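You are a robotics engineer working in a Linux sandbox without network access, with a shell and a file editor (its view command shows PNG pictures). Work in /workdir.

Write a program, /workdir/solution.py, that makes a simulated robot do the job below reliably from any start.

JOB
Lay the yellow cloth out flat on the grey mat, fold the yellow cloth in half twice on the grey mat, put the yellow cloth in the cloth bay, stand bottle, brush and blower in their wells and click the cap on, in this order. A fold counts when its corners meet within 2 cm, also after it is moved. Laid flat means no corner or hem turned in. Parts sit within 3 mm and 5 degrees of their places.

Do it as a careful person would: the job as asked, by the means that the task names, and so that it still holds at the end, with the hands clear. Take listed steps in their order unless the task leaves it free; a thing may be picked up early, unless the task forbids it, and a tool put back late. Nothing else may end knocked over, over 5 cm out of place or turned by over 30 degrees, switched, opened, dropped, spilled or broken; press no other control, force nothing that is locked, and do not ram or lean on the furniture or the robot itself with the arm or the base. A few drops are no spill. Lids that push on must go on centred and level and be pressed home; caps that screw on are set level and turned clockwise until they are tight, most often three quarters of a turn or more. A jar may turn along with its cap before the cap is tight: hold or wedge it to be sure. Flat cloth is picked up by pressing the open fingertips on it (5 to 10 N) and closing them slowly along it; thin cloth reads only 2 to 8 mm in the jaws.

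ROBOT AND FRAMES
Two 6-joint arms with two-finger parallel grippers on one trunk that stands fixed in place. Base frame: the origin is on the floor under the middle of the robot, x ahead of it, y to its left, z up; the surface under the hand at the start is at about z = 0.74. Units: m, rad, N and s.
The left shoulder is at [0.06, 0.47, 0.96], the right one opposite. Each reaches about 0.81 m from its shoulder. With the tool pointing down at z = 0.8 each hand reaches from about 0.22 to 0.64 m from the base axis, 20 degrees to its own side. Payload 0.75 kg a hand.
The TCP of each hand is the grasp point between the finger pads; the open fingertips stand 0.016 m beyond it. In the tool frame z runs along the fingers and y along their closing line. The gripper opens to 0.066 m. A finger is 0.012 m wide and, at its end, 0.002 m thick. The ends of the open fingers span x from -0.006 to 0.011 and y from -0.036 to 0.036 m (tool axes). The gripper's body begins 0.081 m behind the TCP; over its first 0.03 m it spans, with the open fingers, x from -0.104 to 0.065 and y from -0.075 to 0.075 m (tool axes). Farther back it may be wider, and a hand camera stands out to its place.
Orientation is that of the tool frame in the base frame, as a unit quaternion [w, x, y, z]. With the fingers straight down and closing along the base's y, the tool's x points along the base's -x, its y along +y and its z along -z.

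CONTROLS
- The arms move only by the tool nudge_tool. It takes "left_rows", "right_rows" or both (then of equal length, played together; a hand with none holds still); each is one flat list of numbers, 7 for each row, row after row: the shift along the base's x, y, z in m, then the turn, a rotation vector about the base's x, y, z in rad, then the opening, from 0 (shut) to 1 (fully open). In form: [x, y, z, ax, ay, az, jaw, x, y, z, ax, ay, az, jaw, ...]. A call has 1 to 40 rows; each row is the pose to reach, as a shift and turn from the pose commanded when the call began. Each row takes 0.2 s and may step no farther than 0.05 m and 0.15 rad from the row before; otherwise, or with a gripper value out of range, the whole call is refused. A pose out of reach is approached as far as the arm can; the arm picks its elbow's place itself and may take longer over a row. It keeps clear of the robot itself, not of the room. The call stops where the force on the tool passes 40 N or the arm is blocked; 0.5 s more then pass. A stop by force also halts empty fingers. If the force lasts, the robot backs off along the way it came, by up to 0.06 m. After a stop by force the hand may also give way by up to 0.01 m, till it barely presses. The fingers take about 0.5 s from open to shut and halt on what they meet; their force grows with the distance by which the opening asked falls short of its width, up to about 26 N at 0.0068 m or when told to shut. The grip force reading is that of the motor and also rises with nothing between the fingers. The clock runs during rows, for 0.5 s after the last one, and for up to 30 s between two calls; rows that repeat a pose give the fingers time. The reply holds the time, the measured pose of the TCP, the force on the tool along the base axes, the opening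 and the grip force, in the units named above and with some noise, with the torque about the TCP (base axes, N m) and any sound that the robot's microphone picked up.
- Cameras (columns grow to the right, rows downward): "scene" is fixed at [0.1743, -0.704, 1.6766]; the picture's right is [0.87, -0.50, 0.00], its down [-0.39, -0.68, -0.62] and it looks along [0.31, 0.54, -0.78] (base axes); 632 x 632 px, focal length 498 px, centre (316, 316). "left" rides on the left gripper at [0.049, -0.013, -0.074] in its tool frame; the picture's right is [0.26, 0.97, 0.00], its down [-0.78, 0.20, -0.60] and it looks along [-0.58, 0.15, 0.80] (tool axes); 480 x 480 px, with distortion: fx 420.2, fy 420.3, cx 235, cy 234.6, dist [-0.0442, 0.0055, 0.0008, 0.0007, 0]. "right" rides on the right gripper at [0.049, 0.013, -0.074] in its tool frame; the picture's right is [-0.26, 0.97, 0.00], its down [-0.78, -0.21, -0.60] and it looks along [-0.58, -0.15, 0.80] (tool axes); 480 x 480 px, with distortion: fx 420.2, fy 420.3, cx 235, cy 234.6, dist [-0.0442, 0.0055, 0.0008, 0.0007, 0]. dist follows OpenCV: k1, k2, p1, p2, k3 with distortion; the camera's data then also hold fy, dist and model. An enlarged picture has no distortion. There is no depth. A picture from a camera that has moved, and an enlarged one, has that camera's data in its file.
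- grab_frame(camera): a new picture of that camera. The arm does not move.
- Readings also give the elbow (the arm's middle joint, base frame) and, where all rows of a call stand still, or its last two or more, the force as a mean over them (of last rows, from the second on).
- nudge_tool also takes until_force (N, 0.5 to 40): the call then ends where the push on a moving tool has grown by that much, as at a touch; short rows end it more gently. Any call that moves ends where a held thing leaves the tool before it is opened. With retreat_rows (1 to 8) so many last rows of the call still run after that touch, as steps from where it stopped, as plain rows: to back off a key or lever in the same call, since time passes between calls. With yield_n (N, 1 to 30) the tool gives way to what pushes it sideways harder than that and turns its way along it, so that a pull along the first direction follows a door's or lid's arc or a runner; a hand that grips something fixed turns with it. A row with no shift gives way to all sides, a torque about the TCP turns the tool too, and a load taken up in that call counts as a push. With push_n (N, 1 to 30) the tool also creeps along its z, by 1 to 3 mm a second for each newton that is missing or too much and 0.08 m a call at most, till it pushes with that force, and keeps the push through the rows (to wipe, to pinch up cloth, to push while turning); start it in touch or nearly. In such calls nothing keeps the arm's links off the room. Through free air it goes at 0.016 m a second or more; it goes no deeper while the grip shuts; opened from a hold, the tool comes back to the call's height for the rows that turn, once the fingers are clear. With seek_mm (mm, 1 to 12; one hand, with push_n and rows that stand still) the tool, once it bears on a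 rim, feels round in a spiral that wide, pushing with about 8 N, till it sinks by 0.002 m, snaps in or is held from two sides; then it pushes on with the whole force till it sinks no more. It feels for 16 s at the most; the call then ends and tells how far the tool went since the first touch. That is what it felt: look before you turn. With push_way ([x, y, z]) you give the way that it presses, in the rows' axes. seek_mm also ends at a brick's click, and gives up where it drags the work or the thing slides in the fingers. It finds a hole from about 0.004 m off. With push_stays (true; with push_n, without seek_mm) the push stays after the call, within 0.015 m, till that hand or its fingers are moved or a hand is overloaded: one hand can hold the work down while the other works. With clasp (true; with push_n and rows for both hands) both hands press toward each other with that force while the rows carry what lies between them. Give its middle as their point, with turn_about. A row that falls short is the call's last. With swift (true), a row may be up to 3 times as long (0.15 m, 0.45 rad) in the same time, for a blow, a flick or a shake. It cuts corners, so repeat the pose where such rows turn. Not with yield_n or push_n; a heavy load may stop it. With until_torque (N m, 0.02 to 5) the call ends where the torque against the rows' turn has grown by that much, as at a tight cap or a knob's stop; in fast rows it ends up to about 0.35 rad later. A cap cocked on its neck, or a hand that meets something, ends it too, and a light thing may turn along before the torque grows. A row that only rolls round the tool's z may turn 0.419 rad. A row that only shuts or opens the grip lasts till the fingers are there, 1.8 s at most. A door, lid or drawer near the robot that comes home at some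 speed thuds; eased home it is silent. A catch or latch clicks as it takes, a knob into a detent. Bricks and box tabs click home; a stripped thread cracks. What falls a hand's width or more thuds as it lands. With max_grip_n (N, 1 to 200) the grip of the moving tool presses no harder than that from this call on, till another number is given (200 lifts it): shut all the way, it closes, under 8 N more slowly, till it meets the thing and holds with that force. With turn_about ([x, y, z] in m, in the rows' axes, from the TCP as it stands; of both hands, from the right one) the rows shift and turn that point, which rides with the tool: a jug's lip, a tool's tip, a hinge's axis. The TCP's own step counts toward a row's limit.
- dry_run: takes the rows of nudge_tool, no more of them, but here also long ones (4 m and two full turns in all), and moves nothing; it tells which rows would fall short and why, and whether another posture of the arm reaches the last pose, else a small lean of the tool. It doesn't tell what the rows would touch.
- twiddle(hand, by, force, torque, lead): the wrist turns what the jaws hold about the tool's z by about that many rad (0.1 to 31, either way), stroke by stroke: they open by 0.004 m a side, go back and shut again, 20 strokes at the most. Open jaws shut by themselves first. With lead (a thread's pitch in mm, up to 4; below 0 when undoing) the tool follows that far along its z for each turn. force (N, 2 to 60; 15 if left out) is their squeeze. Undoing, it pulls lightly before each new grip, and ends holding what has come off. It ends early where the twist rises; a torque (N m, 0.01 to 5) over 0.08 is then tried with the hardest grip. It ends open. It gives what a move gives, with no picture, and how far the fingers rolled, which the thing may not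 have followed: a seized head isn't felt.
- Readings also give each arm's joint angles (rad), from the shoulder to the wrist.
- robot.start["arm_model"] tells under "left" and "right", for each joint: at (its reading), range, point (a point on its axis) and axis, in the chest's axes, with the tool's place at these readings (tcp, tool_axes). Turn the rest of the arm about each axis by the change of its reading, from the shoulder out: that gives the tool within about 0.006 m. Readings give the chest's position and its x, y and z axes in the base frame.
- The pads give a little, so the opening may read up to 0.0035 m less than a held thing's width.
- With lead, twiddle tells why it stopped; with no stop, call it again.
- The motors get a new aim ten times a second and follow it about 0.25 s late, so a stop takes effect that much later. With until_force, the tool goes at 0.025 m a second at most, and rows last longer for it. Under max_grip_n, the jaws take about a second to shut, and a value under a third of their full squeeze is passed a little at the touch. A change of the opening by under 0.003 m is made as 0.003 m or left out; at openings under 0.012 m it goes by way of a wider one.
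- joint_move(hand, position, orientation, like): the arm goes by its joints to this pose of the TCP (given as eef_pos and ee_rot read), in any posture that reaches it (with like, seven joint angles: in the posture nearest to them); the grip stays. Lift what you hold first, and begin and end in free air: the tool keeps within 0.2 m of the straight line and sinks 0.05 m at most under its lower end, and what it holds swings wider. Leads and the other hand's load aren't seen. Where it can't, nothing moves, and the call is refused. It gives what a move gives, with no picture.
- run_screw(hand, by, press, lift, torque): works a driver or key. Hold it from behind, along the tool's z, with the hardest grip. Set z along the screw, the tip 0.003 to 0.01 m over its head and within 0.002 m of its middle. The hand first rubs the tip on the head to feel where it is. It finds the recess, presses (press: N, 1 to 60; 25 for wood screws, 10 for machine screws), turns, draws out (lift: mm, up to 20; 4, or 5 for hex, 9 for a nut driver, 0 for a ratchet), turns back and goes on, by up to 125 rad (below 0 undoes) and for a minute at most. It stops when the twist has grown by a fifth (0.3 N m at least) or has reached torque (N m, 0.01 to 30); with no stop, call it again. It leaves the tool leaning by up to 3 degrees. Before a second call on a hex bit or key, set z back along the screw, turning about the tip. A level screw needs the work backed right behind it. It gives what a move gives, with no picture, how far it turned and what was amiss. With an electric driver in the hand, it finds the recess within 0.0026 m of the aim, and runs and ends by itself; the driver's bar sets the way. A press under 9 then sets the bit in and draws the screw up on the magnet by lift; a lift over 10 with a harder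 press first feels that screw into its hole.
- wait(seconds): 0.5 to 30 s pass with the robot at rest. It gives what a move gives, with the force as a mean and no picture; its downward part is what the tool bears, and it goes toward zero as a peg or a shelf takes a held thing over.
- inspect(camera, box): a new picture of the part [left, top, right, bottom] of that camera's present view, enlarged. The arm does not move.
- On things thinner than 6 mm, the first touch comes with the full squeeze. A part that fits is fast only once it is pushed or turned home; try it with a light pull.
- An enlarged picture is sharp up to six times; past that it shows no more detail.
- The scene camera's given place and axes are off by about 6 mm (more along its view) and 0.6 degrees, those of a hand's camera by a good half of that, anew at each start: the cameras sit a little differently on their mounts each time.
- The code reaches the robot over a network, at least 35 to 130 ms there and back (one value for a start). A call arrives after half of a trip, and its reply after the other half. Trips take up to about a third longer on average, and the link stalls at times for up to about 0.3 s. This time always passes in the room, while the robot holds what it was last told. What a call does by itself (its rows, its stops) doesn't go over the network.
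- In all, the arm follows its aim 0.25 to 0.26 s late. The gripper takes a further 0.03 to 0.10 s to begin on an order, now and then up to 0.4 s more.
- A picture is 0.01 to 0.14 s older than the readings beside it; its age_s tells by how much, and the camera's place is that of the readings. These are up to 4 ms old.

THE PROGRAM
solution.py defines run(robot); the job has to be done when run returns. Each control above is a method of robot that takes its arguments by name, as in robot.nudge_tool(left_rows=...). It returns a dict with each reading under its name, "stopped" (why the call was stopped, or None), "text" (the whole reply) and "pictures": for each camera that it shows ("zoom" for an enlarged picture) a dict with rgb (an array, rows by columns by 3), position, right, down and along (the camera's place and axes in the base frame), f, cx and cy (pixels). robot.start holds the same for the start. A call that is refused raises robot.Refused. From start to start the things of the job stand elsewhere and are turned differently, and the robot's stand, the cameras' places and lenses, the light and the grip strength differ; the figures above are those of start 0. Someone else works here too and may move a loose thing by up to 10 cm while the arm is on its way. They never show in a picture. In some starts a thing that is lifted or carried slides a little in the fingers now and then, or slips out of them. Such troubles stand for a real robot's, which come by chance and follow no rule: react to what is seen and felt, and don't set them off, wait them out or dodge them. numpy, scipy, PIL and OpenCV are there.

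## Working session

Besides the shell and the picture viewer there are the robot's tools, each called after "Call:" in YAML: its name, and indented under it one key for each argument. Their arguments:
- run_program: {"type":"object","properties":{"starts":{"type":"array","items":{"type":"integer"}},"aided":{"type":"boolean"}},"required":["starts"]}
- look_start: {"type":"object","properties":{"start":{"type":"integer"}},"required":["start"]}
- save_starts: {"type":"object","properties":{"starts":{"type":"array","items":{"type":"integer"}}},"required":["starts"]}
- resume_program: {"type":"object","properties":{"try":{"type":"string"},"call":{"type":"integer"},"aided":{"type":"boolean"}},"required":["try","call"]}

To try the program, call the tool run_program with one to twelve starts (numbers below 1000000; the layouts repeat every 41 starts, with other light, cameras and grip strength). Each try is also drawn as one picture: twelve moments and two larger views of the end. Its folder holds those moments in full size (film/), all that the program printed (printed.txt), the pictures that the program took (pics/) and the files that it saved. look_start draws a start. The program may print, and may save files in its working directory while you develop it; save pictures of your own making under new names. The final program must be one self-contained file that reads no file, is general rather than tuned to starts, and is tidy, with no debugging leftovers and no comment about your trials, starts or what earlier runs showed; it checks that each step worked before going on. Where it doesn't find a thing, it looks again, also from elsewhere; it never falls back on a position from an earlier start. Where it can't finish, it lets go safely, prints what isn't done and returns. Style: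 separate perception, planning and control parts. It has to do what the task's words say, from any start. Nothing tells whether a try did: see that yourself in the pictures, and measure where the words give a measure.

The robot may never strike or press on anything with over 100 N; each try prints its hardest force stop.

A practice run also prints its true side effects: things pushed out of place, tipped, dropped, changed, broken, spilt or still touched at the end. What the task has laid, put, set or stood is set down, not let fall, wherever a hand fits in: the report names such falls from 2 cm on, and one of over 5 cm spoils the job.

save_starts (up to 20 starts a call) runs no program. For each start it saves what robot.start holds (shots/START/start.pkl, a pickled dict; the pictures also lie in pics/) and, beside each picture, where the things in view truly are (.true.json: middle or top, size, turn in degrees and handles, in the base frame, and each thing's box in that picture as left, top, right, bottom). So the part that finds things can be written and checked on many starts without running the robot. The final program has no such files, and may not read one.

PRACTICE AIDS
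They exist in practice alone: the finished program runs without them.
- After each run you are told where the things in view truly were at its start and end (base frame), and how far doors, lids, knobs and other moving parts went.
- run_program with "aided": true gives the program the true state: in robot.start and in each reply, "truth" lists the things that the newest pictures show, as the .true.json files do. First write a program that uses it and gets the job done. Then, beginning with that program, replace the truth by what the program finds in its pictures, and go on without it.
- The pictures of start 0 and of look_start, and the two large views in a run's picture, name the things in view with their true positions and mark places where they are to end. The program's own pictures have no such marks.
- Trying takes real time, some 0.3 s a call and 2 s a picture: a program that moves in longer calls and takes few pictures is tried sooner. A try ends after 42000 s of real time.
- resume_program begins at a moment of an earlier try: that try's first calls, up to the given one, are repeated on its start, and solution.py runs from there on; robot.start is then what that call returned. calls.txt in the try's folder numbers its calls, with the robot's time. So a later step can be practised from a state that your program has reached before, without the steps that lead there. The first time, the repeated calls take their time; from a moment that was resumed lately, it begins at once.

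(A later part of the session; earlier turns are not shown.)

View /workdir/runs/046_start40/film.png

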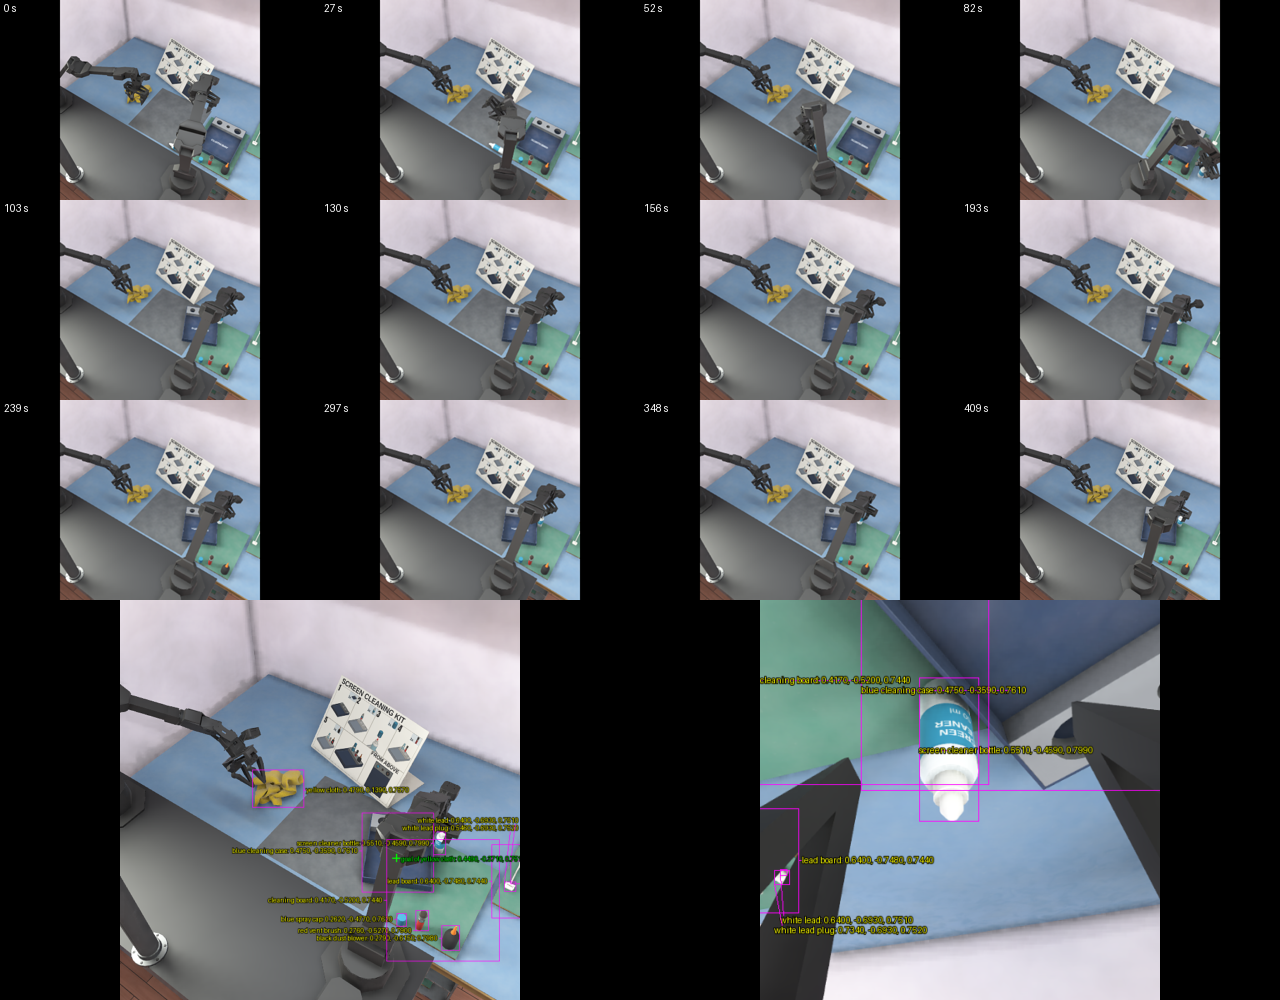

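```bash
cd /workdir; ls runs/046_start40 runs/046_start40/film; sed -n 30,52p runs/046_start40/trace.txt | cut -c1-260; cat src/a_head.py src/k_plan.py
```

```text
runs/046_start40:
calls.txt
dev.pkl
film
film.png
job.py
log.txt
pics
printed.txt
solution.py
trace.txt

runs/046_start40/film:
00_0s.png
01_27s.png
02_52s.png
03_82s.png
04_103s.png
05_130s.png
06_156s.png
07_193s.png
08_239s.png
09_297s.png
10_348s.png
11_409s.png
51 94.3 {'right_rows': 2} ('l', [324, 76, 941], [1, 1, -1], 0.066) ('r', [556, -461, 866], [10, 0, -4], 0.0301) 
52 95.3 {'right_rows': 2} ('l', [324, 76, 941], [1, -1, -1], 0.066) ('r', [554, -460, 866], [10, 0, -4], 0.0301) 
53 96.8 {'right_rows': 4} ('l', [324, 76, 941], [0, 0, 0], 0.066) ('r', [556, -462, 858], [-3, -1, 8], 0.0301) 
54 98.0 {'right_rows': 3} ('l', [324, 76, 941], [2, -1, -1], 0.066) ('r', [553, -461, 868], [-1, 0, -8], 0.0301) 
56 99.1 {'right_rows': 1} ('l', [324, 76, 941], [1, 0, 0], 0.066) ('r', [556, -459, 870], [-4, 0, -4], 0.0301) 
57 100.1 {'right_rows': 2} ('l', [324, 76, 941], [1, -2, -1], 0.066) ('r', [556, -460, 868], [5, 1, 2], 0.0301) 
58 101.0 {'right_rows': 2} ('l', [324, 76, 941], [1, -2, 0], 0.066) ('r', [556, -461, 867], [-16, 0, -1], 0.0301) 
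59 102.0 {'right_rows': 2} ('l', [324, 76, 941], [1, -1, 0], 0.066) ('r', [557, -460, 864], [16, -1, -2], 0.0301) 
60 103.2 {'right_rows': 3} ('l', [324, 76, 941], [1, -1, -1], 0.066) ('r', [558, -458, 858], [4, -2, 8], 0.0301) 
61 104.3 {'right_rows': 3} ('l', [324, 76, 941], [1, -2, 0], 0.066) ('r', [554, -460, 869], [1, 0, -7], 0.0301) 
63 105.4 {'right_rows': 1} ('l', [324, 76, 941], [1, 0, -1], 0.066) ('r', [559, -460, 871], [-14, 0, 0], 0.0301) 
64 106.4 {'right_rows': 2} ('l', [324, 76, 941], [0, -1, 0], 0.066) ('r', [558, -460, 865], [3, -1, 3], 0.0301) 
65 107.4 {'right_rows': 2} ('l', [324, 76, 941], [0, -1, -1], 0.066) ('r', [556, -458, 865], [-13, 1, -1], 0.0301) 
66 108.3 {'right_rows': 2} ('l', [324, 76, 941], [0, 0, -1], 0.066) ('r', [558, -460, 864], [11, 0, -1], 0.0301) 
67 109.7 {'right_rows': 4} ('l', [324, 76, 941], [0, -1, -1], 0.066) ('r', [557, -460, 858], [-1, -1, 8], 0.0301) 
68 110.9 {'right_rows': 3} ('l', [324, 76, 941], [1, -1, -1], 0.066) ('r', [554, -460, 867], [-1, -1, -8], 0.0301) 
70 111.9 {'right_rows': 1} ('l', [324, 76, 941], [1, -1, 0], 0.066) ('r', [556, -459, 869], [17, 1, -2], 0.0301) 
71 112.9 {'right_rows': 2} ('l', [324, 76, 941], [0, -1, 1], 0.066) ('r', [554, -460, 869], [-9, -1, 0], 0.0301) 
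72 113.9 {'right_rows': 2} ('l', [324, 76, 941], [0, 0, 0], 0.066) ('r', [554, -459, 864], [-12, 0, 0], 0.0301) 
73 114.8 {'right_rows': 2} ('l', [324, 76, 942], [1, -1, -1], 0.066) ('r', [556, -460, 864], [-5, 1, -4], 0.0301) 
74 116.2 {'right_rows': 4} ('l', [324, 76, 942], [0, 0, -1], 0.066) ('r', [557, -462, 857], [6, -1, 10], 0.0301) 
75 117.3 {'right_rows': 3} ('l', [324, 76, 942], [1, -1, -1], 0.066) ('r', [552, -459, 868], [0, -1, -6], 0.0301) 
77 118.5 {'right_rows': 1} ('l', [324, 76, 942], [0, -1, 0], 0.066) ('r', [558, -458, 869], [17, 0, -2], 0.0301) 
"""Pack the screen cleaning kit: spread and fold the cloth, stow it, stand the parts, click the cap on.

The file has five parts: the known shapes, kinematics, perception, planning, and control with the job itself.
All poses are true poses in a frame whose table top is z = TABLE; the arms' readings are mapped into it by a
calibration that the program makes from its own pictures.
"""
from copy import copy
from itertools import islice, permutations, product, tee

import cv2
import numpy as np
from scipy import ndimage
from scipy.optimize import least_squares
from scipy.spatial.transform import Rotation

HANDS = ("left", "right")
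UP = np.array([0.0, 0.0, 1.0])

# ======================================================================================================
# Known shapes (m)
# ======================================================================================================
TABLE = 0.74
BOARD_TOP = 0.748
BAY_FLOOR = 0.752
CASE_TOP = 0.776
MAT_HALF = 0.2
CLOTH_SIDE = 0.315
LEAFLET_HALF, LEAFLET_LEAN, LEAFLET_TOP = 0.21, 0.35, TABLE + 0.27
PLATFORM_FRONT, PLATFORM_TOP = 0.21, 0.835  # the robot's own platform
# In the case's frame the origin is the middle of the cloth bay and x points to the wells.
BOARD_BOX = (-0.176, 0.164, -0.13, 0.13)
CASE_BOX = (-0.102, 0.160, -0.103, 0.103)
BAY_HALF = 0.099
BLOCK_BOX = (0.099, 0.157, -0.1, 0.1)
WELLS = {"bottle": (0.128, 0.062, 0.0168), "brush": (0.128, 0.004, 0.0103), "blower": (0.128, -0.058, 0.0208)}
# The parts are solids of revolution. Rings from the foot up: height, radius, and the colour from there to the next ring.
PROFILES = {
    "bottle": [(0, 0.0148, "white"), (0.0015, 0.016, "white"), (0.03, 0.016, "teal"), (0.0665, 0.016, "white"),
               (0.073, 0.016, "white"), (0.0792, 0.0128, "white"), (0.0793, 0.0092, "white"), (0.0913, 0.0092, "white"),
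               (0.0914, 0.006, "white"), (0.098, 0.006, "white"), (0.1025, 0.003, None)],
    "brush": [(0, 0.0084, "red"), (0.0012, 0.0095, "red"), (0.0474, 0.0095, "steel"), (0.0576, 0.0089, "bristle"),
              (0.0785, 0.0118, "bristle"), (0.084, 0.008, None)],
    "blower": [(0, 0.018, "black"), (0.0025, 0.02, "black"), (0.044, 0.02, "black"), (0.056, 0.017, "black"),
               (0.066, 0.0067, "orange"), (0.076, 0.0043, "orange"), (0.1, 0.002, None)],
    "cap": [(0, 0.012, "teal"), (0.028, 0.012, None)]}
CAP_SEAT = 0.0792  # the height of the cap's rim on the bottle

JAW_SPAN = 0.066
TIP = np.array([0.004, 0.0, 0.016])  # middle of the fingertips in the tool frame
# Outline of the open +y finger as its camera sees it: inner edge, tip, outer edge.
FINGER = np.array([[-0.0211, 0.0379, -0.0455], [-0.0002, 0.0323, 0.0143], [0.0094, 0.0323, 0.0143],
                   [0.0094, 0.0347, 0.0143], [0.0186, 0.0533, -0.0305]])


class Failed(Exception):
    """A step could not be done."""
# ======================================================================================================
# Planning: the room and paths through it
# ======================================================================================================
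ARM_GAP = 0.03
LEAST_WRIST_BEND = 0.3  # nearer to straight, the wrist would have to spin
LEVEL = np.zeros(3)
AHEAD, LEFTWARD = heading(0), heading(np.pi / 2)


def finger_points(opening):
    """Points on the edges of both fingers, in the tool frame."""
    tip = np.array([[-0.001, 0, 0.0155], [0.010, 0, 0.0155], [0.010, 0.003, 0.0155], [-0.001, 0.003, 0.0155]])
    root = np.array([[-0.022, 0.005, -0.046], [0.022, 0.005, -0.046], [0.022, 0.027, -0.046], [-0.022, 0.027, -0.046]])
    edges = np.linspace(tip, root, 7)
    points = np.vstack([edges.reshape(-1, 3), (edges[:, 2] + edges[:, 3]) / 2]) + [0, opening / 2, 0]
    return np.vstack([points, points * [1, -1, 1]])


class Room:
    """What the arms must keep clear of: the table, the platform, the case, the leaflet and the loose parts."""

    def __init__(self, calibration):
        self.calibration = calibration
        self.parts, self.bay_filled = {}, False
        self.pushed_case = None  # the case's frame, once it has been touched
        self.leaflet, self.leaflet_half = calibration.mat @ Pose([MAT_HALF - 0.075, 0, 0], np.eye(3)), 0.36

    @property
    def case(self):
        return self.pushed_case or self.calibration.case

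    def on_table(self, point):
        """Whether a point is over the part of the table that the job's things can be on."""
        x, y, _ = self.calibration.case.inv()(point)
        before_leaflet = self.leaflet.inv()(point)[0] < 0 or abs(self.leaflet.inv()(point)[1]) > self.leaflet_half
        return bool(-0.225 < x < 0.32 and -0.36 < y < 0.8 and before_leaflet)

    def distance(self, points, skip=()):
        """How far points are from all but the table."""
        in_case, (x, y, z) = self.case.inv()(points), self.leaflet.inv()(points).T
        before = (z - TABLE) * np.sin(LEAFLET_LEAN) - x * np.cos(LEAFLET_LEAN)
        gaps = [np.maximum(before, np.maximum(z - LEAFLET_TOP, np.abs(y) - self.leaflet_half))]
        if "case" not in skip:
            to_wall = BAY_HALF - np.abs(in_case[:, :2]).max(1)
            outside = np.minimum(box_distance(in_case, CASE_BOX, CASE_TOP), box_distance(in_case, BOARD_BOX, BOARD_TOP))
            gaps.append(np.where((to_wall > 0) & (not self.bay_filled), np.hypot(to_wall, np.maximum(z - CASE_TOP, 0)), outside))
        gaps += [part.distance(points) for name, part in self.parts.items() if name not in skip]
        return np.min(gaps, 0)

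    def clearance(self, hand, q, opening=JAW_SPAN, skip=(), load=None):
        """The arm's least gap to the room; its fingers may touch the table. `load`: balls in the tool frame."""
        arm = self.calibration.arm[hand]
        tool = arm.tool(q)
        centres, radii = (column[FINGER_BALLS:-10] for column in robot_balls(arm, q))
        gaps = [np.minimum(self.distance(centres, skip), centres[:, 2] - TABLE) - radii,
                box_distance(centres, (-1, PLATFORM_FRONT - 0.03, -1, 1), PLATFORM_TOP) - radii,
                self.distance(tool(finger_points(opening)), skip)]
        if load is not None:
            gaps.append(self.distance(tool(load[:, :3]), skip) - load[:, 3])
        return min(gap.min() for gap in gaps)

    def arms_apart(self, joints):
        (a, a_radii), (b, b_radii) = (robot_balls(self.calibration.arm[hand], joints[hand]) for hand in HANDS)
        return (norm(a[:, None] - b[None]) - a_radii[:, None] - b_radii[None]).min()

    def admits(self, hand, pose, opening, margin=0.01, joints=None, **options):
        """The joint readings for a pose that is well within reach and clear, also of the other arm's `joints`."""
        arm = self.calibration.arm[hand]
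        q = arm.joints(pose)
        farther = pose.shifted(0.016 * unit(at_height(pose.p - SHOULDER[hand], 0)))
        if q is None or q[4] < LEAST_WRIST_BEND or arm.joints(farther) is None:
            return None
        if joints is not None and self.arms_apart({**joints, hand: q}) < ARM_GAP:
            return None
        return q if self.clearance(hand, q, opening, **options) >= margin else None


def straight_path(arm, q, poses, counts=None):
    """Joint readings that take the tool from q along straight lines through the poses, or None."""
    path, last = [q], arm.tool(q)
    for k, pose in enumerate(poses):
        count = counts[k] if counts else steps_between(last, pose)
        for t in np.arange(1, count + 1) / count:
            q = arm.joints(last.towards(pose, t), path[-1])
            if q is None or np.abs(q - path[-1]).max() > 0.6:
                return None
            path.append(q)
        last = pose


def steps_between(a, b):
    shift, turn = a.gap(b)
    return int(max(shift / 0.015, turn / 0.06)) + 1


def joint_path(q, goal):
    return np.linspace(q, goal, int(np.abs(goal - q).max() / 0.04) + 2)


def stretch_paths(paths):
    """Resample the hands' paths to one length."""
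    count = max(len(path) for path in paths.values())
    return {hand: resample(path, np.linspace(0, len(path) - 1, count)) for hand, path in paths.items()}


def resample(path, places):
    return np.column_stack([np.interp(places, np.arange(len(path)), column) for column in np.transpose(path)])


def free_paths(room, hand, q, goal, opening, load=None):
    """Paths from q to the goal's joints that keep clear of the room, the shortest first."""
    arm = room.calibration.arm[hand]
    ends = [room.clearance(hand, end, opening, load=load) for end in (q, goal)]
    low = min(arm.tool(end).p[2] for end in (q, goal))
    for height in (0.0, 0.87, 0.93, 1.0, 1.07, 1.14):
        legs = []
        for end in (q, goal):
            pose = arm.tool(end)
            inward = unit(at_height(SHOULDER[hand] - pose.p, 0)) * max(0, height - pose.p[2])
            options = (straight_path(arm, end, [Pose(at_height(pose.p + share * inward, max(pose.p[2], height)), pose.r)])
                       for share in (0, 0.3, 0.7))
            legs.append(next((leg for leg in options if leg is not None), None))
        if legs[0] is None or legs[1] is None:
            continue
        across = joint_path(legs[0][-1], legs[1][-1])
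        tight = [(legs[0], min(ends[0], 0.02) - 0.004), (across, min(*ends, 0.035) - 0.003),
                 (legs[1], min(ends[1], 0.02) - 0.004)]
        if (all(room.clearance(hand, step, opening, load=load) >= margin for leg, margin in tight for step in leg)
                and all(arm.tool(step).p[2] >= max(min(low, 0.9) - 0.01, 0.83) for step in across)):
            yield np.vstack([legs[0], across[1:], legs[1][-2::-1]])


def looking_pose(hand, target, turn, distance):
    """The tool pose with this turn whose camera has the target in the free middle of its picture."""
    mount = CAMERA_MOUNT[hand]
    sight = turn @ mount.r @ unit([-0.03 * SIDE[hand], -0.14, 1])
    return Pose(target - distance * sight - turn @ mount.p, turn)


def plan_view(room, hand, target, distance, joints=None, swing=0.0, tilt=-0.3, roll=0.0, load=None):
    """Joint readings from which the hand's camera sees the target, as nearly as asked as the arm can; or None."""
    options = sorted(((abs(more) + 0.6 * abs(turn) + 5 * nearer, more, turn, nearer) for nearer in (0, 0.06, 0.12)
                      for more in (0, -0.15, 0.15, 0.3, 0.45, 0.6, 0.8, 1.0) for turn in (0, 0.4, -0.4, 0.9, -0.9)))
    for _, more, turn, nearer in options:
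        facing = bearing(target - SHOULDER[hand]) + swing + turn
        pose = looking_pose(hand, target, tool_turn(facing, tilt + more, roll), max(distance - nearer, 0.17))
        q = room.admits(hand, pose, JAW_SPAN, 0.035, joints, load=load)
        if q is not None and pose.p[2] > TABLE + 0.06:
            return q
    return None


def resting_joints(room, hand):
    return room.calibration.arm[hand].joints(Pose([0.36, -0.42 * SIDE[hand], 1.07], tool_turn(0.0)))
```

```bash
cd /workdir; grep -E "^(4[3-9]|50) " runs/046_start40/trace.txt | cut -c1-300; sed -n 44,50p runs/046_start40/calls.txt | cut -c1-400; cat src/o_parts.py
```

```text
43 83.0 {'right_rows': 2} ('l', [324, 76, 940], [2, 0, 0], 0.066) ('r', [318, -695, 791], [-6, 6, 3], 0.0475) 
44 84.5 {'right_rows': 1, 'max_grip_n': 16} ('l', [324, 76, 940], [1, -1, 0], 0.066) ('r', [318, -695, 791], [-4, 3, 4], 0.0304) 
46 87.1 {'right_rows': 6} ('l', [324, 76, 940], [1, -1, -2], 0.066) ('r', [318, -693, 839], [0, 1, -9], 0.03) 
47 90.7 {'right_rows': 15} ('l', [324, 76, 941], [1, -1, 0], 0.066) ('r', [555, -464, 845], [-14, -2, -2], 0.0301) 
49 92.4 {'right_rows': 4} ('l', [324, 76, 941], [0, 0, -1], 0.066) ('r', [555, -458, 865], [-1, 0, -8], 0.0301) 
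50 93.3 {'right_rows': 2} ('l', [324, 76, 941], [0, 0, 0], 0.066) ('r', [556, -461, 866], [12, 1, -3], 0.0301) 
44 84.5 s nudge_tool
45 84.6 s grab_frame
46 87.1 s nudge_tool
47 90.7 s nudge_tool
48 90.8 s grab_frame
49 92.4 s nudge_tool
50 93.3 s nudge_tool
# ======================================================================================================
# Control: the parts
# ======================================================================================================
class PartWork:
    """Finds the parts, moves them out of the cloth's way, and seats them; all with the right hand."""
    SQUEEZE = {"bottle": 16, "brush": 14, "blower": 7, "cap": 10}
    # Where a missing part is looked for: x and y in the case's frame, and the swing of the view.
    SEARCH = [(-0.13, -0.12, -0.9), (-0.13, 0.1, 0.9), (-0.14, 0.0, 0.0), (0.05, 0.0, 0.0), (0.0, 0.25, 0.3), (0.0, -0.22, -0.3),
              (0.2, 0.0, 0.0), (-0.1, 0.4, 0.5)]

    def __init__(self, rig, views):
        self.rig, self.room, self.calibration = rig, rig.room, rig.calibration
        self.held = None  # the pose of the part in the hand, in the tool's frame
        self.overview = [Sight(view, self.calibration) for view in views if view.camera == "right"][:4]
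        for name in ("blower", "bottle", "brush", "cap"):
            part = locate_part(name, self.overview, self.room)
            if part is not None:
                self.room.parts[name] = part
                for sight in self.overview:
                    sight.hide(part)

    # ------------------------------------------------------------------------------------------ looking
    def sights(self, views, name):
        return [Sight(view, self.calibration, [part for part in self.room.parts.values() if part.name != name]) for view in views]

    def look_at(self, name, target, distance, **how):
        return self.sights(self.rig.sight({"right": target}, distance, **how), name)

    def search(self, name):
        """Look for a part where it last was, then all round the case."""
        last = self.room.parts.get(name)
        looks = [(self.calibration.case([x, y, TABLE]), swing) for x, y, swing in self.SEARCH]
        for target, swing in ([] if last is None else [(at_height(last.middle, TABLE), 0.0)]) + looks:
            sights = self.look_at(name, target, 0.34, swing=swing, tilt=-0.2)
            part = locate_part(name, sights, self.room) if sights else None
            if part is not None:
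                self.room.parts[name] = part
                return part
        self.room.parts.pop(name, None)
        raise Failed(f"the {name} is not to be seen")

    def examine(self, name):
        """The part as a close look shows it; the cap's open end is told from its darkness."""
        part = self.room.parts.get(name) or self.search(name)
        for _ in range(3):
            swings = [0.0]
            if name == "cap" and part.lying:
                swings = [wrap(bearing(way * part.axis) - bearing(part.middle - SHOULDER["right"])) for way in (1, -1)]
            sights = [sight for swing in swings for sight in
                      self.look_at(name, part.middle, 0.2, swing=np.clip(swing, -2.5, 2.5), tilt=0.15 if len(swings) > 1 else -0.2)]
            seen = locate_part(name, sights, self.room, part) if sights else part
            if seen is not None and (norm(seen.middle - part.middle) < 0.03 or name != "cap"):
                self.room.parts[name] = right_way_round(sights, seen, self.room.case) if name == "cap" else seen
                return self.room.parts[name]
            part = self.room.parts[name] = seen or self.search(name)
        raise Failed(f"the {name} does not stay in its place")

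    # ------------------------------------------------------------------------------------------- moving
    def go_over(self, pose, **options):
        self.rig.travel({"right": self.rig.arm("right").joints(pose)}, hold=1, **options)

    def holds(self, part):
        give = 0.014 if part.name == "blower" else 0.004
        return 2 * part.radii[1] - give < self.rig.opening["right"] < 2 * part.radii[1] + 0.003

    def pick(self, grip):
        """Look once more from over the part, take it and lift it."""
        rig, name = self.rig, grip.part.name
        self.go_over(grip.backed(grip.pose), jaws={"right": grip.opening / JAW_SPAN})
        part = follow_part(self.sights([rig.learn("right")], name), grip.part)
        if part is None:
            raise Failed(f"the {name} is no longer there")
        self.room.parts[name], grip = part, grip.on(part)
        rig.settle({"right": grip.backed(grip.pose)}, 0.003, 1)
        near = grip.pose.shifted(-0.004 * grip.pose.r[:, 2])
        stopped = rig.glide({"right": [near]}, 0.07)
        if stopped or rig.tool("right").gap(near)[0] > 0.007:
            rig.glide({"right": [grip.backed(grip.pose)]}, 0.07)
            raise Failed(f"something is in the way of the fingers at the {name}")
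        rig.settle({"right": grip.pose}, 0.001, 2)
        rig.grip({"right": 0.0}, 1, max_grip_n=self.SQUEEZE[name])
        tool = rig.tool("right")
        held = tool.inv() @ part.pose
        planned = grip.pose.inv() @ part.pose
        self.held = Pose([held.p[0], 0.0, held.p[2]], planned.r)
        if not self.holds(part):
            self.let_go(grip)
            raise Failed(f"the grip missed the {name}")
        del self.room.parts[name]
        self.look_in_hand(part, False)
        rig.load["right"] = np.column_stack([self.held(part.hull()), np.zeros(len(part.hull()))])
        rig.glide({"right": [tool.shifted((BAY_FLOOR + LIFT - part.bottom) * UP)]}, 0.07)

    def look_in_hand(self, part, lifted=True):
        """Measure how the part sits in the fingers and, over the wells, where the case is."""
        if not self.holds(part):
            raise Failed(f"the {part.name} has slipped out")
        tool = self.rig.tool("right")
        part, (sight,) = Part(part.name, tool @ self.held), self.sights([self.rig.look("right")], part.name)
        if self.room.pushed_case and norm(self.room.case.inv()(part.middle)[:2] - [0.128, 0]) < 0.08:
            sight.hide(part)
            self.room.pushed_case = follow_case(sight, self.room.case)
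        self.held = tool.inv() @ held_part(sight, part, tool, lifted).pose

    def let_go(self, grip):
        rig = self.rig
        self.room.parts[grip.part.name] = Part(grip.part.name, rig.tool("right") @ self.held)
        self.held = rig.load["right"] = None
        rig.grip({"right": grip.opening / JAW_SPAN}, 2, max_grip_n=200)
        rig.withdraw(["right"], grip.reach)

    def move(self, part, places):
        """Take a part to the first of the places that the arm can; a seat is felt into."""
        rig = self.rig
        plan = plan_move(self.room, rig.joints, part, places)
        if plan is None:
            return None
        grip, place, pose = plan
        self.pick(grip)
        try:
            self.go_over(aligned(pose, self.held, place).shifted(LIFT * UP), speed=0.15)
            self.look_in_hand(part)
            self.lower(place, pose)
        except Failed:
            self.set_aside(grip)
            raise
        self.let_go(grip)
        return place

    def lower(self, place, pose):
        rig = self.rig
        if place.bottom > BOARD_TOP + 0.002:
            return self.sink(place.name, pose)
        pose = aligned(pose, self.held, place)
        rig.glide({"right": [pose.shifted(0.006 * UP)]}, 0.06)
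        rig.settle({"right": pose.shifted(0.004 * UP)}, 0.002, 1)
        rig.glide({"right": [pose.shifted(-0.002 * UP)]}, 0.025)

    def sink(self, name, pose):
        """Lower the held part into its well, or the cap over the nozzle; where it lands on the rim, look and try again."""
        rig = self.rig
        for x, y in 0.0015 * np.array([(0, 0), (0, 0), (1, 0), (-1, 0), (0, 1), (0, -1)]):
            seat = seat_of(self.room, name)
            pose = aligned(pose, self.held, seat).shifted([x, y, 0])
            rig.glide({"right": [pose.shifted((SINK + 0.007) * UP)]}, 0.04)
            rig.settle({"right": pose.shifted((SINK + 0.004) * UP)}, 0.0006, 3)
            rig.glide({"right": [pose.shifted((SINK - 0.009) * UP)]}, 0.02)
            if rig.tool("right").p[2] < pose.p[2] + SINK - 0.005:
                rig.glide({"right": [pose.shifted(-0.002 * UP)]}, 0.03)
                self.look_in_hand(seat)
                if (rig.tool("right") @ self.held).p[2] < seat.pose.p[2] + 0.009:
                    return
            rig.glide({"right": [aligned(pose, self.held, seat).shifted(LIFT * UP)]}, 0.04)
            self.look_in_hand(seat)
        raise Failed(f"the {name} does not go in")

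    def set_aside(self, grip):
        """After a failure: set what is still in the fingers down at a bare place, and let go."""
        rig, part = self.rig, grip.part
        if rig.opening["right"] > 0.003:
            tool = rig.tool("right")
            now = Part(part.name, tool @ self.held)
            rig.glide({"right": [tool.shifted(max(0.002, BAY_FLOOR + LIFT - now.bottom) * UP)]}, 0.06)
            yaws = (None,) if abs(now.axis[2]) > 0.7 else (bearing(now.axis),)
            poses = [aligned(tool, self.held, place) for place in parking_places(self.room, part, self.overview, yaws)]
            pose = next((pose for pose in poses if grip.cost(self.room, pose, rig.joints) is not None), grip.pose)
            self.go_over(pose.shifted(LIFT * UP), speed=0.15)
            rig.glide({"right": [pose.shifted(-0.002 * UP)]}, 0.04)
            self.let_go(grip)
        else:
            self.held = rig.load["right"] = None
            rig.grip({"right": 1.0}, 1, max_grip_n=200)

    # --------------------------------------------------------------------------------------------- steps
    def park(self, part):
        """Stand a part at a bare place; if no grip allows that, lay it down so that one will."""
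        yaws = tuple(bearing(self.calibration.case.r[:, 0]) + np.array([0.5, -0.5, 0.25, -0.25, 0.0]) * np.pi)
        if not (self.move(part, parking_places(self.room, part, self.overview)[:8])
                or self.move(part, parking_places(self.room, part, self.overview, yaws)[:20])):
            raise Failed(f"the {part.name} is out of reach")

    def clear_the_way(self):
        for name in PROFILES:
            for _ in range(5):
                try:
                    if not in_the_way(self.room, self.room.parts.get(name) or self.search(name)):
                        break
                    part = self.examine(name)
                    if in_the_way(self.room, part):
                        self.park(part)
                except Failed as trouble:
                    print("clearing the way:", trouble)

    def press_cap(self):
        """Press the cap home with the shut fingertips."""
        rig, top = self.rig, seat_of(self.room, "cap").pose([0, 0, PROFILES["cap"][-1][0]])
        tool = rig.tool("right")
        pose = Pose(top - tool.r @ TIP, tool.r)
        rig.glide({"right": [pose.shifted(0.015 * UP)]}, 0.06, jaws={"right": 0.0}, hold=3)
        rig.settle({"right": pose.shifted(0.009 * UP)}, 0.001, 2)
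        rig.glide({"right": [pose.shifted(0.002 * UP)]}, 0.02)
        rig.grip({"right": 0.0}, 12, push_n=25, push_way=[0, 0, -1])
        rig.glide({"right": [pose.shifted(0.025 * UP)]}, 0.06)

    def sits(self, name):
        """Whether a look shows the part home in its seat."""
        seat = seat_of(self.room, name)
        sights = self.look_at(name, seat.middle, 0.2, tilt=0.25)
        for sight in sights:
            self.room.pushed_case = follow_case(sight, self.room.case, 0.008)
        seat = seat_of(self.room, name)
        seen = fit_edges(sights, seat, SEATED_PLAY) if sights and match(sights, seat) > 0.3 else None
        self.seen = seen
        return seen is not None and norm(seen.middle - seat.middle) < 0.004

    def find_case(self):
        self.room.pushed_case, self.room.bay_filled = self.room.case, True
        for sight in self.look_at(None, self.room.case([0.128, 0, CASE_TOP]), 0.3, tilt=0.0):
            self.room.pushed_case = follow_case(sight, self.room.case, 0.02)

    def seat(self, name):
        """Bring a part to its seat, by way of standing it up if need be."""
        for _ in range(8):
            try:
                part = self.examine(name)
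                if not part.upright:
                    self.park(part)
                    continue
                if not self.move(part, [seat_of(self.room, name)]):
                    raise Failed(f"the {name} is out of reach")
                if name == "cap":
                    self.press_cap()
                if self.sits(name):
                    return
            except Failed as trouble:
                print(f"seating the {name}:", trouble)
        raise Failed(f"the {name} is not in its place")
```

```bash
cd /workdir; cat src/m_control.py src/l_plan_parts.py
```

```text
# ======================================================================================================
# Control: moving the arms and taking pictures
# ======================================================================================================
class Rig:
    """The robot. It follows paths of joint readings, with each joint's aim led by its sag and friction."""
    ROW_TIME, ROW_SHIFT, ROW_TURN, CALL_ROWS = 0.2, 0.048, 0.145, 40

    def __init__(self, robot):
        self.robot = robot
        self.calibration = self.room = None
        self.slack = {hand: np.zeros(6) for hand in HANDS}  # where each aim lies within its joint's friction, -1 to 1
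        self.press = {hand: np.zeros(6) for hand in HANDS}  # how far each aim lies beyond that, against a touch
        self.load = {hand: None for hand in HANDS}
        self.read(robot.start)
        self.jaw = {hand: float(np.clip(self.opening[hand] / JAW_SPAN, 0, 1)) for hand in HANDS}

    def read(self, reply):
        self.reply = reply
        self.joints = {hand: np.array(reply[hand + "_joint angles"])[[0, 1, 3, 4, 5, 6]]
                       * [SIDE[hand], 1, 1, SIDE[hand], 1, SIDE[hand]] for hand in HANDS}
        self.opening = {hand: reply[hand + "_opening"] for hand in HANDS}
        self.force = {hand: np.array(reply.get(hand + "_mean force", reply[hand + "_wrist_force"])) for hand in HANDS}

    def arm(self, hand):
        return self.calibration.arm[hand] if self.calibration else ArmModel(hand, np.zeros(18))

    def tool(self, hand):
        return self.arm(hand).tool(self.joints[hand])

    def tip(self, hand):
        return self.tool(hand)(TIP)

    def view(self, camera, picture):
        view = View(camera, picture, self.joints, self.opening)
        if self.calibration:
            view.pose = self.calibration.camera_pose(view)
        return view

    def look(self, camera, box=None):
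        if box is None:
            reply = self.robot.grab_frame(camera=camera)
        else:
            reply = self.robot.inspect(camera=camera, box=[int(round(edge)) for edge in box])
        return self.view(camera, next(iter(reply["pictures"].values())))

    def wait(self, seconds):
        self.read(self.robot.wait(seconds=seconds))

    def aim(self, hand, q):
        sag, friction = servo_lead(hand, q)
        return q + sag + 0.9 * friction * self.slack[hand]

    def timed(self, paths, speed):
        """The paths at one point a row, eased in and out."""
        costs = []
        for hand, path in paths.items():
            poses = [forward(hand, q) for q in path]
            gaps = np.array([a.gap(b) for a, b in zip(poses, poses[1:])])
            costs += [gaps[:, 0] / speed, gaps[:, 1] / min(0.65, 8 * speed), np.abs(np.diff(path, axis=0)).max(1) / 0.9]
        clock = np.r_[0, np.cumsum(np.max(costs, 0) / self.ROW_TIME + 1e-6)]
        ramp = 2.5 if speed > 0.06 else 1.0
        for count in range(1, 2000):
            pace = np.minimum(1, np.minimum(np.arange(count) + 1, count - np.arange(count)) / ramp)
            if pace.sum() >= clock[-1]:
                break
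        places = np.interp(np.cumsum(pace) / pace.sum() * clock[-1], clock, np.arange(len(clock)))
        return {hand: resample(path, places) for hand, path in paths.items()}

    def play(self, tracks, jaws=None, **options):
        """Send the hands through joint readings, one a row. `jaws`: an opening for each row, by hand."""
        count = len(next(iter(tracks.values())))
        aims = {}
        for hand, track in tracks.items():
            last = self.joints[hand]
            aims[hand] = [np.r_[self.aim(hand, last) + self.press[hand], self.jaw[hand]]]
            for q, jaw in zip(track, (jaws or {}).get(hand, [self.jaw[hand]] * count)):
                self.slack[hand] = np.clip(self.slack[hand] + (q - last) / 0.0012, -1, 1)
                aims[hand].append(np.r_[self.aim(hand, q), jaw])
                last = q
            self.press[hand] = np.zeros(6)
        places = [0.0]
        for k in range(count):
            gaps = np.array([forward(hand, rows[k]).gap(forward(hand, rows[k + 1])) for hand, rows in aims.items()])
            pieces = int((gaps / [self.ROW_SHIFT, self.ROW_TURN]).max()) + 1
            places += list(k + np.arange(1, pieces + 1) / pieces)
        aims = {hand: resample(rows, places) for hand, rows in aims.items()}
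        for first in range(0, len(places) - 1, self.CALL_ROWS):
            rows = {}
            for hand, part in aims.items():
                origin = forward(hand, part[first])
                rows[hand] = [(pose.p - origin.p, rot_log(pose.r @ origin.r.T), row[6])
                              for row in part[first + 1:first + 1 + self.CALL_ROWS] for pose in [forward(hand, row)]]
            if self.send(rows, **options):
                break
        return self.reply["stopped"]

    def send(self, rows, **options):
        """One call with rows of (shift, turn, opening) by hand. Gives why it was stopped, or None."""
        flat = {hand + "_rows": [float(v) for shift, turn, jaw in part for v in (*shift, *turn, np.clip(jaw, 0, 1))]
                for hand, part in rows.items()}
        self.read(self.robot.nudge_tool(**flat, **options))
        for hand, part in rows.items():
            self.jaw[hand] = float(part[-1][2])
        return self.reply["stopped"]

    def follow(self, paths, speed=0.2, hold=0, jaws=None, **options):
        """Follow paths together; `jaws` are openings taken up on the way."""
        tracks = {hand: np.vstack([track] + [track[-1]] * hold) for hand, track in self.timed(stretch_paths(paths), speed).items()}
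        rows = {hand: [jaw] * len(tracks[hand]) for hand, jaw in (jaws or {}).items()}
        return self.play(tracks, rows, **options)

    def glide(self, poses, speed=0.15, **options):
        """Move along straight lines. `poses`: for each hand a list of the same length."""
        last, counts = {hand: self.tool(hand) for hand in poses}, []
        for stage in zip(*poses.values()):
            counts.append(max(steps_between(last[hand], pose) for hand, pose in zip(poses, stage)))
            last = dict(zip(poses, stage))
        paths = {hand: straight_path(self.arm(hand), self.joints[hand], way, counts) for hand, way in poses.items()}
        if any(path is None for path in paths.values()):
            raise Failed("a pose is out of reach")
        return self.follow(paths, speed, **options)

    def shift(self, shifts, speed, jaws=None):
        """Shift each hand by the first of its shifts that it can reach; failing that, as far as the arm gets."""
        poses = {hand: next(([pose] for by in options for pose in [self.tool(hand).shifted(by)]
                             if straight_path(self.arm(hand), self.joints[hand], [pose]) is not None), None)
                 for hand, options in shifts.items()}
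        try:
            if None not in poses.values():
                return self.glide(poses, speed, jaws=jaws)
        except Failed:
            pass
        return self.send({hand: [(t * options[0], LEVEL, (jaws or self.jaw)[hand]) for t in np.linspace(0.2, 1, 5)]
                          for hand, options in shifts.items()})

    def withdraw(self, hands, by=0.055):
        """Draw the hands back along their fingers, and towards their shoulders if reach demands it."""
        self.shift({hand: [by * (share * unit(at_height(SHOULDER[hand] - tool.p, 0)) - tool.r[:, 2]) for share in np.arange(0, 1.6, 0.2)]
                    for hand in hands for tool in [self.tool(hand)]}, 0.08)

    def route(self, goals):
        """Stages of paths to the goals: both hands at once if they pass each other, else one after the other."""
        choices = [tee(free_paths(self.room, hand, self.joints[hand], goal, self.opening[hand], self.load[hand]), 1)[0]
                   for hand, goal in goals.items()]
        least = min(0.02, self.room.arms_apart(self.joints) - 0.003, self.room.arms_apart({**self.joints, **goals}) - 0.003)
        for count in (1, None):
            for paths in product(*(islice(copy(choice), count) for choice in choices)):
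                paths = dict(zip(goals, paths))
                for groups in ([list(goals)], [[hand] for hand in goals], [[hand] for hand in reversed(goals)]):
                    joints, stages, gap = dict(self.joints), [], np.inf
                    for group in groups:
                        stages.append(stretch_paths({hand: paths[hand] for hand in group}))
                        for step in zip(*stages[-1].values()):
                            joints.update(zip(group, step))
                            gap = min(gap, self.room.arms_apart(joints))
                    if gap >= least:
                        return stages
        return None

    def travel(self, goals, speed=0.22, jaws=None, **options):
        """Go to joint readings by a free way, if need be by way of the resting poses."""
        if not goals:
            return
        stages = self.route(goals)
        for hand in goals:
            detour = None if stages else self.route({hand: resting_joints(self.room, hand)})
            if detour:
                self.follow(detour[0], speed)
                stages = self.route(goals)
        if not stages:
            raise Failed("the arms have no free way")
        for stage in stages:
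            if self.follow(stage, speed, jaws={hand: jaw for hand, jaw in (jaws or {}).items() if hand in stage}, **options):
                raise Failed("an arm was stopped on its way: " + self.reply["stopped"])

    def settle(self, poses, within=0.001, tries=4):
        """Correct the hands' poses in free air until they are there."""
        for _ in range(tries):
            goals = {hand: self.arm(hand).joints(pose, self.joints[hand]) for hand, pose in poses.items()
                     if np.dot(self.tool(hand).gap(pose), [1, 0.06]) > within}
            goals = {hand: np.array([q, q]) for hand, q in goals.items() if q is not None}
            if not goals:
                break
            self.play(goals)

    def grip(self, jaws, rows=1, **options):
        """Bring the jaws to these openings, evenly over so many rows, with the arms still."""
        return self.send({hand: [(np.zeros(3), np.zeros(3), value) for value in np.linspace(self.jaw[hand], jaw, rows + 1)[1:]]
                          for hand, jaw in jaws.items()}, **options)

    def sight(self, targets, distance, **how):
        """Pictures of a target from each named hand."""
        goals = {}
        for hand, target in targets.items():
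            others = {**self.joints, **goals} if goals or len(targets) == 1 else None
            goal = plan_view(self.room, hand, target, distance, others, load=self.load[hand], **how)
            if goal is not None:
                goals[hand] = goal
        return self.look_from(goals)

    def look_from(self, goals):
        """Take the hands to these joint readings, and a picture from each."""
        self.travel(goals, hold=1, jaws={hand: 1.0 for hand in goals if self.load[hand] is None})
        return [self.learn(hand) for hand in goals]

    def learn(self, hand):
        """A picture from a hand. As long as the case is untouched, it also improves the calibration."""
        view = self.look(hand)
        if self.room.pushed_case is None:
            self.calibration.add(view)
        return view

    def rest(self, *hands):
        self.travel({hand: resting_joints(self.room, hand) for hand in hands})
# ======================================================================================================
# Planning: moving the parts
# ======================================================================================================
# How far from its foot a part is gripped: from straight over its top, and from the side.
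GRIP_HEIGHTS = {"bottle": (0.034, 0.042), "brush": (0.03, 0.036), "blower": (0.03, 0.03), "cap": (0.008, 0.015)}
SINK = 0.024  # how far a part goes into its well, and the cap over the nozzle
LIFT = SINK + 0.014
SPINS = np.arange(0, 2 * np.pi, np.pi / 12)


class Grip:
    """The right hand's fingers on both sides of a part. They point to its foot, but for `pitch` from the direction `side`."""

    def __init__(self, part, side, pitch, flip=1):
        along, across = -np.cos(pitch) * part.axis - np.sin(pitch) * side, flip * np.cross(part.axis, side)
        turn = np.column_stack([np.cross(across, along), across, along])
        self.part, self.side, self.pitch, self.flip = part, side, pitch, flip
        self.opening = 2 * part.radius + 0.016
        point = part.pose([0, 0, GRIP_HEIGHTS[part.name][pitch > 0]])
        room_below = point[2] - part.bottom - 0.0015 - np.abs(turn[2, :2]) @ [0.0055, self.opening / 2]
        self.depth = min(0.018, room_below / -along[2]) if pitch > 0 else 0.0  # of the fingertips beyond the part's axis
        self.pose = Pose(point + self.depth * along - turn @ TIP, turn)
        self.reach = 0.055 if pitch > 0 else part.length - GRIP_HEIGHTS[part.name][0] + 0.015  # from where it is approached

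    def backed(self, pose):
        return pose.shifted(-self.reach * pose.r[:, 2])

    def on(self, part):
        """The same grip on the part as it is now seen."""
        return Grip(part, unit(self.side - (self.side @ part.axis) * part.axis), self.pitch, self.flip)

    def cost(self, room, pose, joints):
        """How awkward it is to take hold or to let go with the tool there; None if it cannot be done."""
        skip = (self.part.name,)
        q = room.admits("right", pose, self.opening, 0.002, joints, skip=skip)
        if q is None or any(room.admits("right", other, self.opening, 0.003, joints, skip=skip) is None
                            for other in (self.backed(pose), pose.towards(self.backed(pose), 0.5), pose.shifted(LIFT * UP))):
            return None
        tight = max(0, 1 - room.clearance("right", q, self.opening, skip) / 0.012)
        return 2 * tight + 0.15 * abs(q[3]) + 0.1 * abs(q[5]) + 2 * max(0, abs(q[5]) - 2.3, abs(q[3]) - 2.0) + 2 * max(0, 0.6 - q[4])


def grips_on(part, attitude):
    """The grips with which a part can be brought to stand ("up") or to lie ("down")."""
    if part.upright:
        return [Grip(part, heading(spin), 0.0) for spin in SPINS]
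    if part.lying:
        sides = [rot_exp(roll * part.axis) @ unit(UP - part.axis[2] * part.axis) for roll in (0, 0.15, -0.15, 0.3, -0.3)]
        pitches = (0.8, 0.65, 0.95) if attitude == "up" else (1.57, 1.3, 1.85, 2.1)
        return [grip for how in product(sides, pitches, (1, -1)) for grip in [Grip(part, *how)] if grip.depth > 0.005]
    return [Grip(part, heading(spin), 2.35, flip) for spin in SPINS[::2] for flip in (1, -1)] if attitude == "down" else []


def aligned(tool, held, place):
    """The tool's pose, turned as little as can be, that brings a part held at `held` (tool frame) to a place."""
    now = tool @ held
    swing = np.cross(now.r[:, 2], place.axis)
    turn = rot_exp(unit(swing) * np.arctan2(norm(swing), now.r[:, 2] @ place.axis)) @ now.r
    return Pose(place.pose.p, turn) @ held.inv()


def plan_move(room, joints, part, places):
    """The best grip, and the place (the first that will do) with the tool's pose there; or None."""
    grips = grips_on(part, "up" if places[0].upright else "down") if places else []
    grips = [(cost + abs(grip.pitch - grips[0].pitch) + 4 * abs(grip.pose.r[2, 1]), grip)
             for grip in grips for cost in [grip.cost(room, grip.pose, joints)] if cost is not None]
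    for place in places:
        options = []
        for cost, grip in sorted(grips, key=lambda option: option[0])[:1 if part.upright else 3]:
            for side in map(heading, SPINS) if place.upright else [UP]:
                turn = Grip(place, side, grip.pitch, grip.flip).pose.r
                pose = Pose(place.pose.p - turn @ grip.pose.inv()(part.pose.p), turn)
                more = grip.cost(room, pose, joints)
                if more is not None:
                    options.append((cost + more + 0.1 * grip.pose.gap(pose)[1], grip, place, pose))
        if options:
            return min(options, key=lambda option: option[0])[1:]
    return None


def in_the_way(room, part):
    """Whether a part is where the cloth, or a hand that holds it, has to go."""
    points = part.pose(part.hull())
    margin = 0.08 if points[:, 2].max() > TABLE + 0.05 else 0.015
    return bool(box_distance(room.calibration.mat.inv()(points), (-MAT_HALF, MAT_HALF) * 2, 1.0).min() < margin
                or box_distance(room.case.inv()(points), (-0.1, 0.16, -0.1, 0.2), 1.0).min() < 0)


def parking_places(room, part, sights, yaws=(None,)):
    """Bare places beside the case for a part to stand at, or to lie at with these bearings; the best first."""
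    case, options = room.case, []
    spots = [(-0.143, y) for y in np.arange(-0.105, 0.05, 0.015)] if yaws == (None,) else []
    for x, y in spots + list(product(np.arange(-0.16, 0.0, 0.025), (-0.175, -0.2, -0.225))):
        for yaw in yaws:
            place = Part.resting(part.name, case, case([x, y, 0]), yaw)
            points = place.pose(place.hull())
            gap = min([other.distance(points).min() for other in room.parts.values() if other.name != part.name] + [0.05])
            on_board = place.bottom > TABLE + 0.004
            ground = at_height(np.vstack([points, circle(*place.middle[:2], 0.025, 0, 12)[:0 if on_board else 12]]), place.bottom)
            if (gap > 0.02 and not in_the_way(room, place) and is_bare(sights, ground)
                    and (on_board or box_distance(case.inv()(points), BOARD_BOX, 1.0).min() > 0.008)):
                options.append((0.3 * norm(place.middle - part.middle) - 3 * gap + max(0, x + 0.11) + 2 * max(0, 0.3 - place.middle[0]), place))
    return [place for _, place in sorted(options, key=lambda option: option[0])]


def seat_of(room, name):
    """The part as it sits when the job is done."""
    x, y, _ = WELLS["bottle" if name == "cap" else name]
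    return Part(name, Pose(room.case([x, y, BAY_FLOOR + (CAP_SEAT if name == "cap" else 0)]), np.eye(3)))
```

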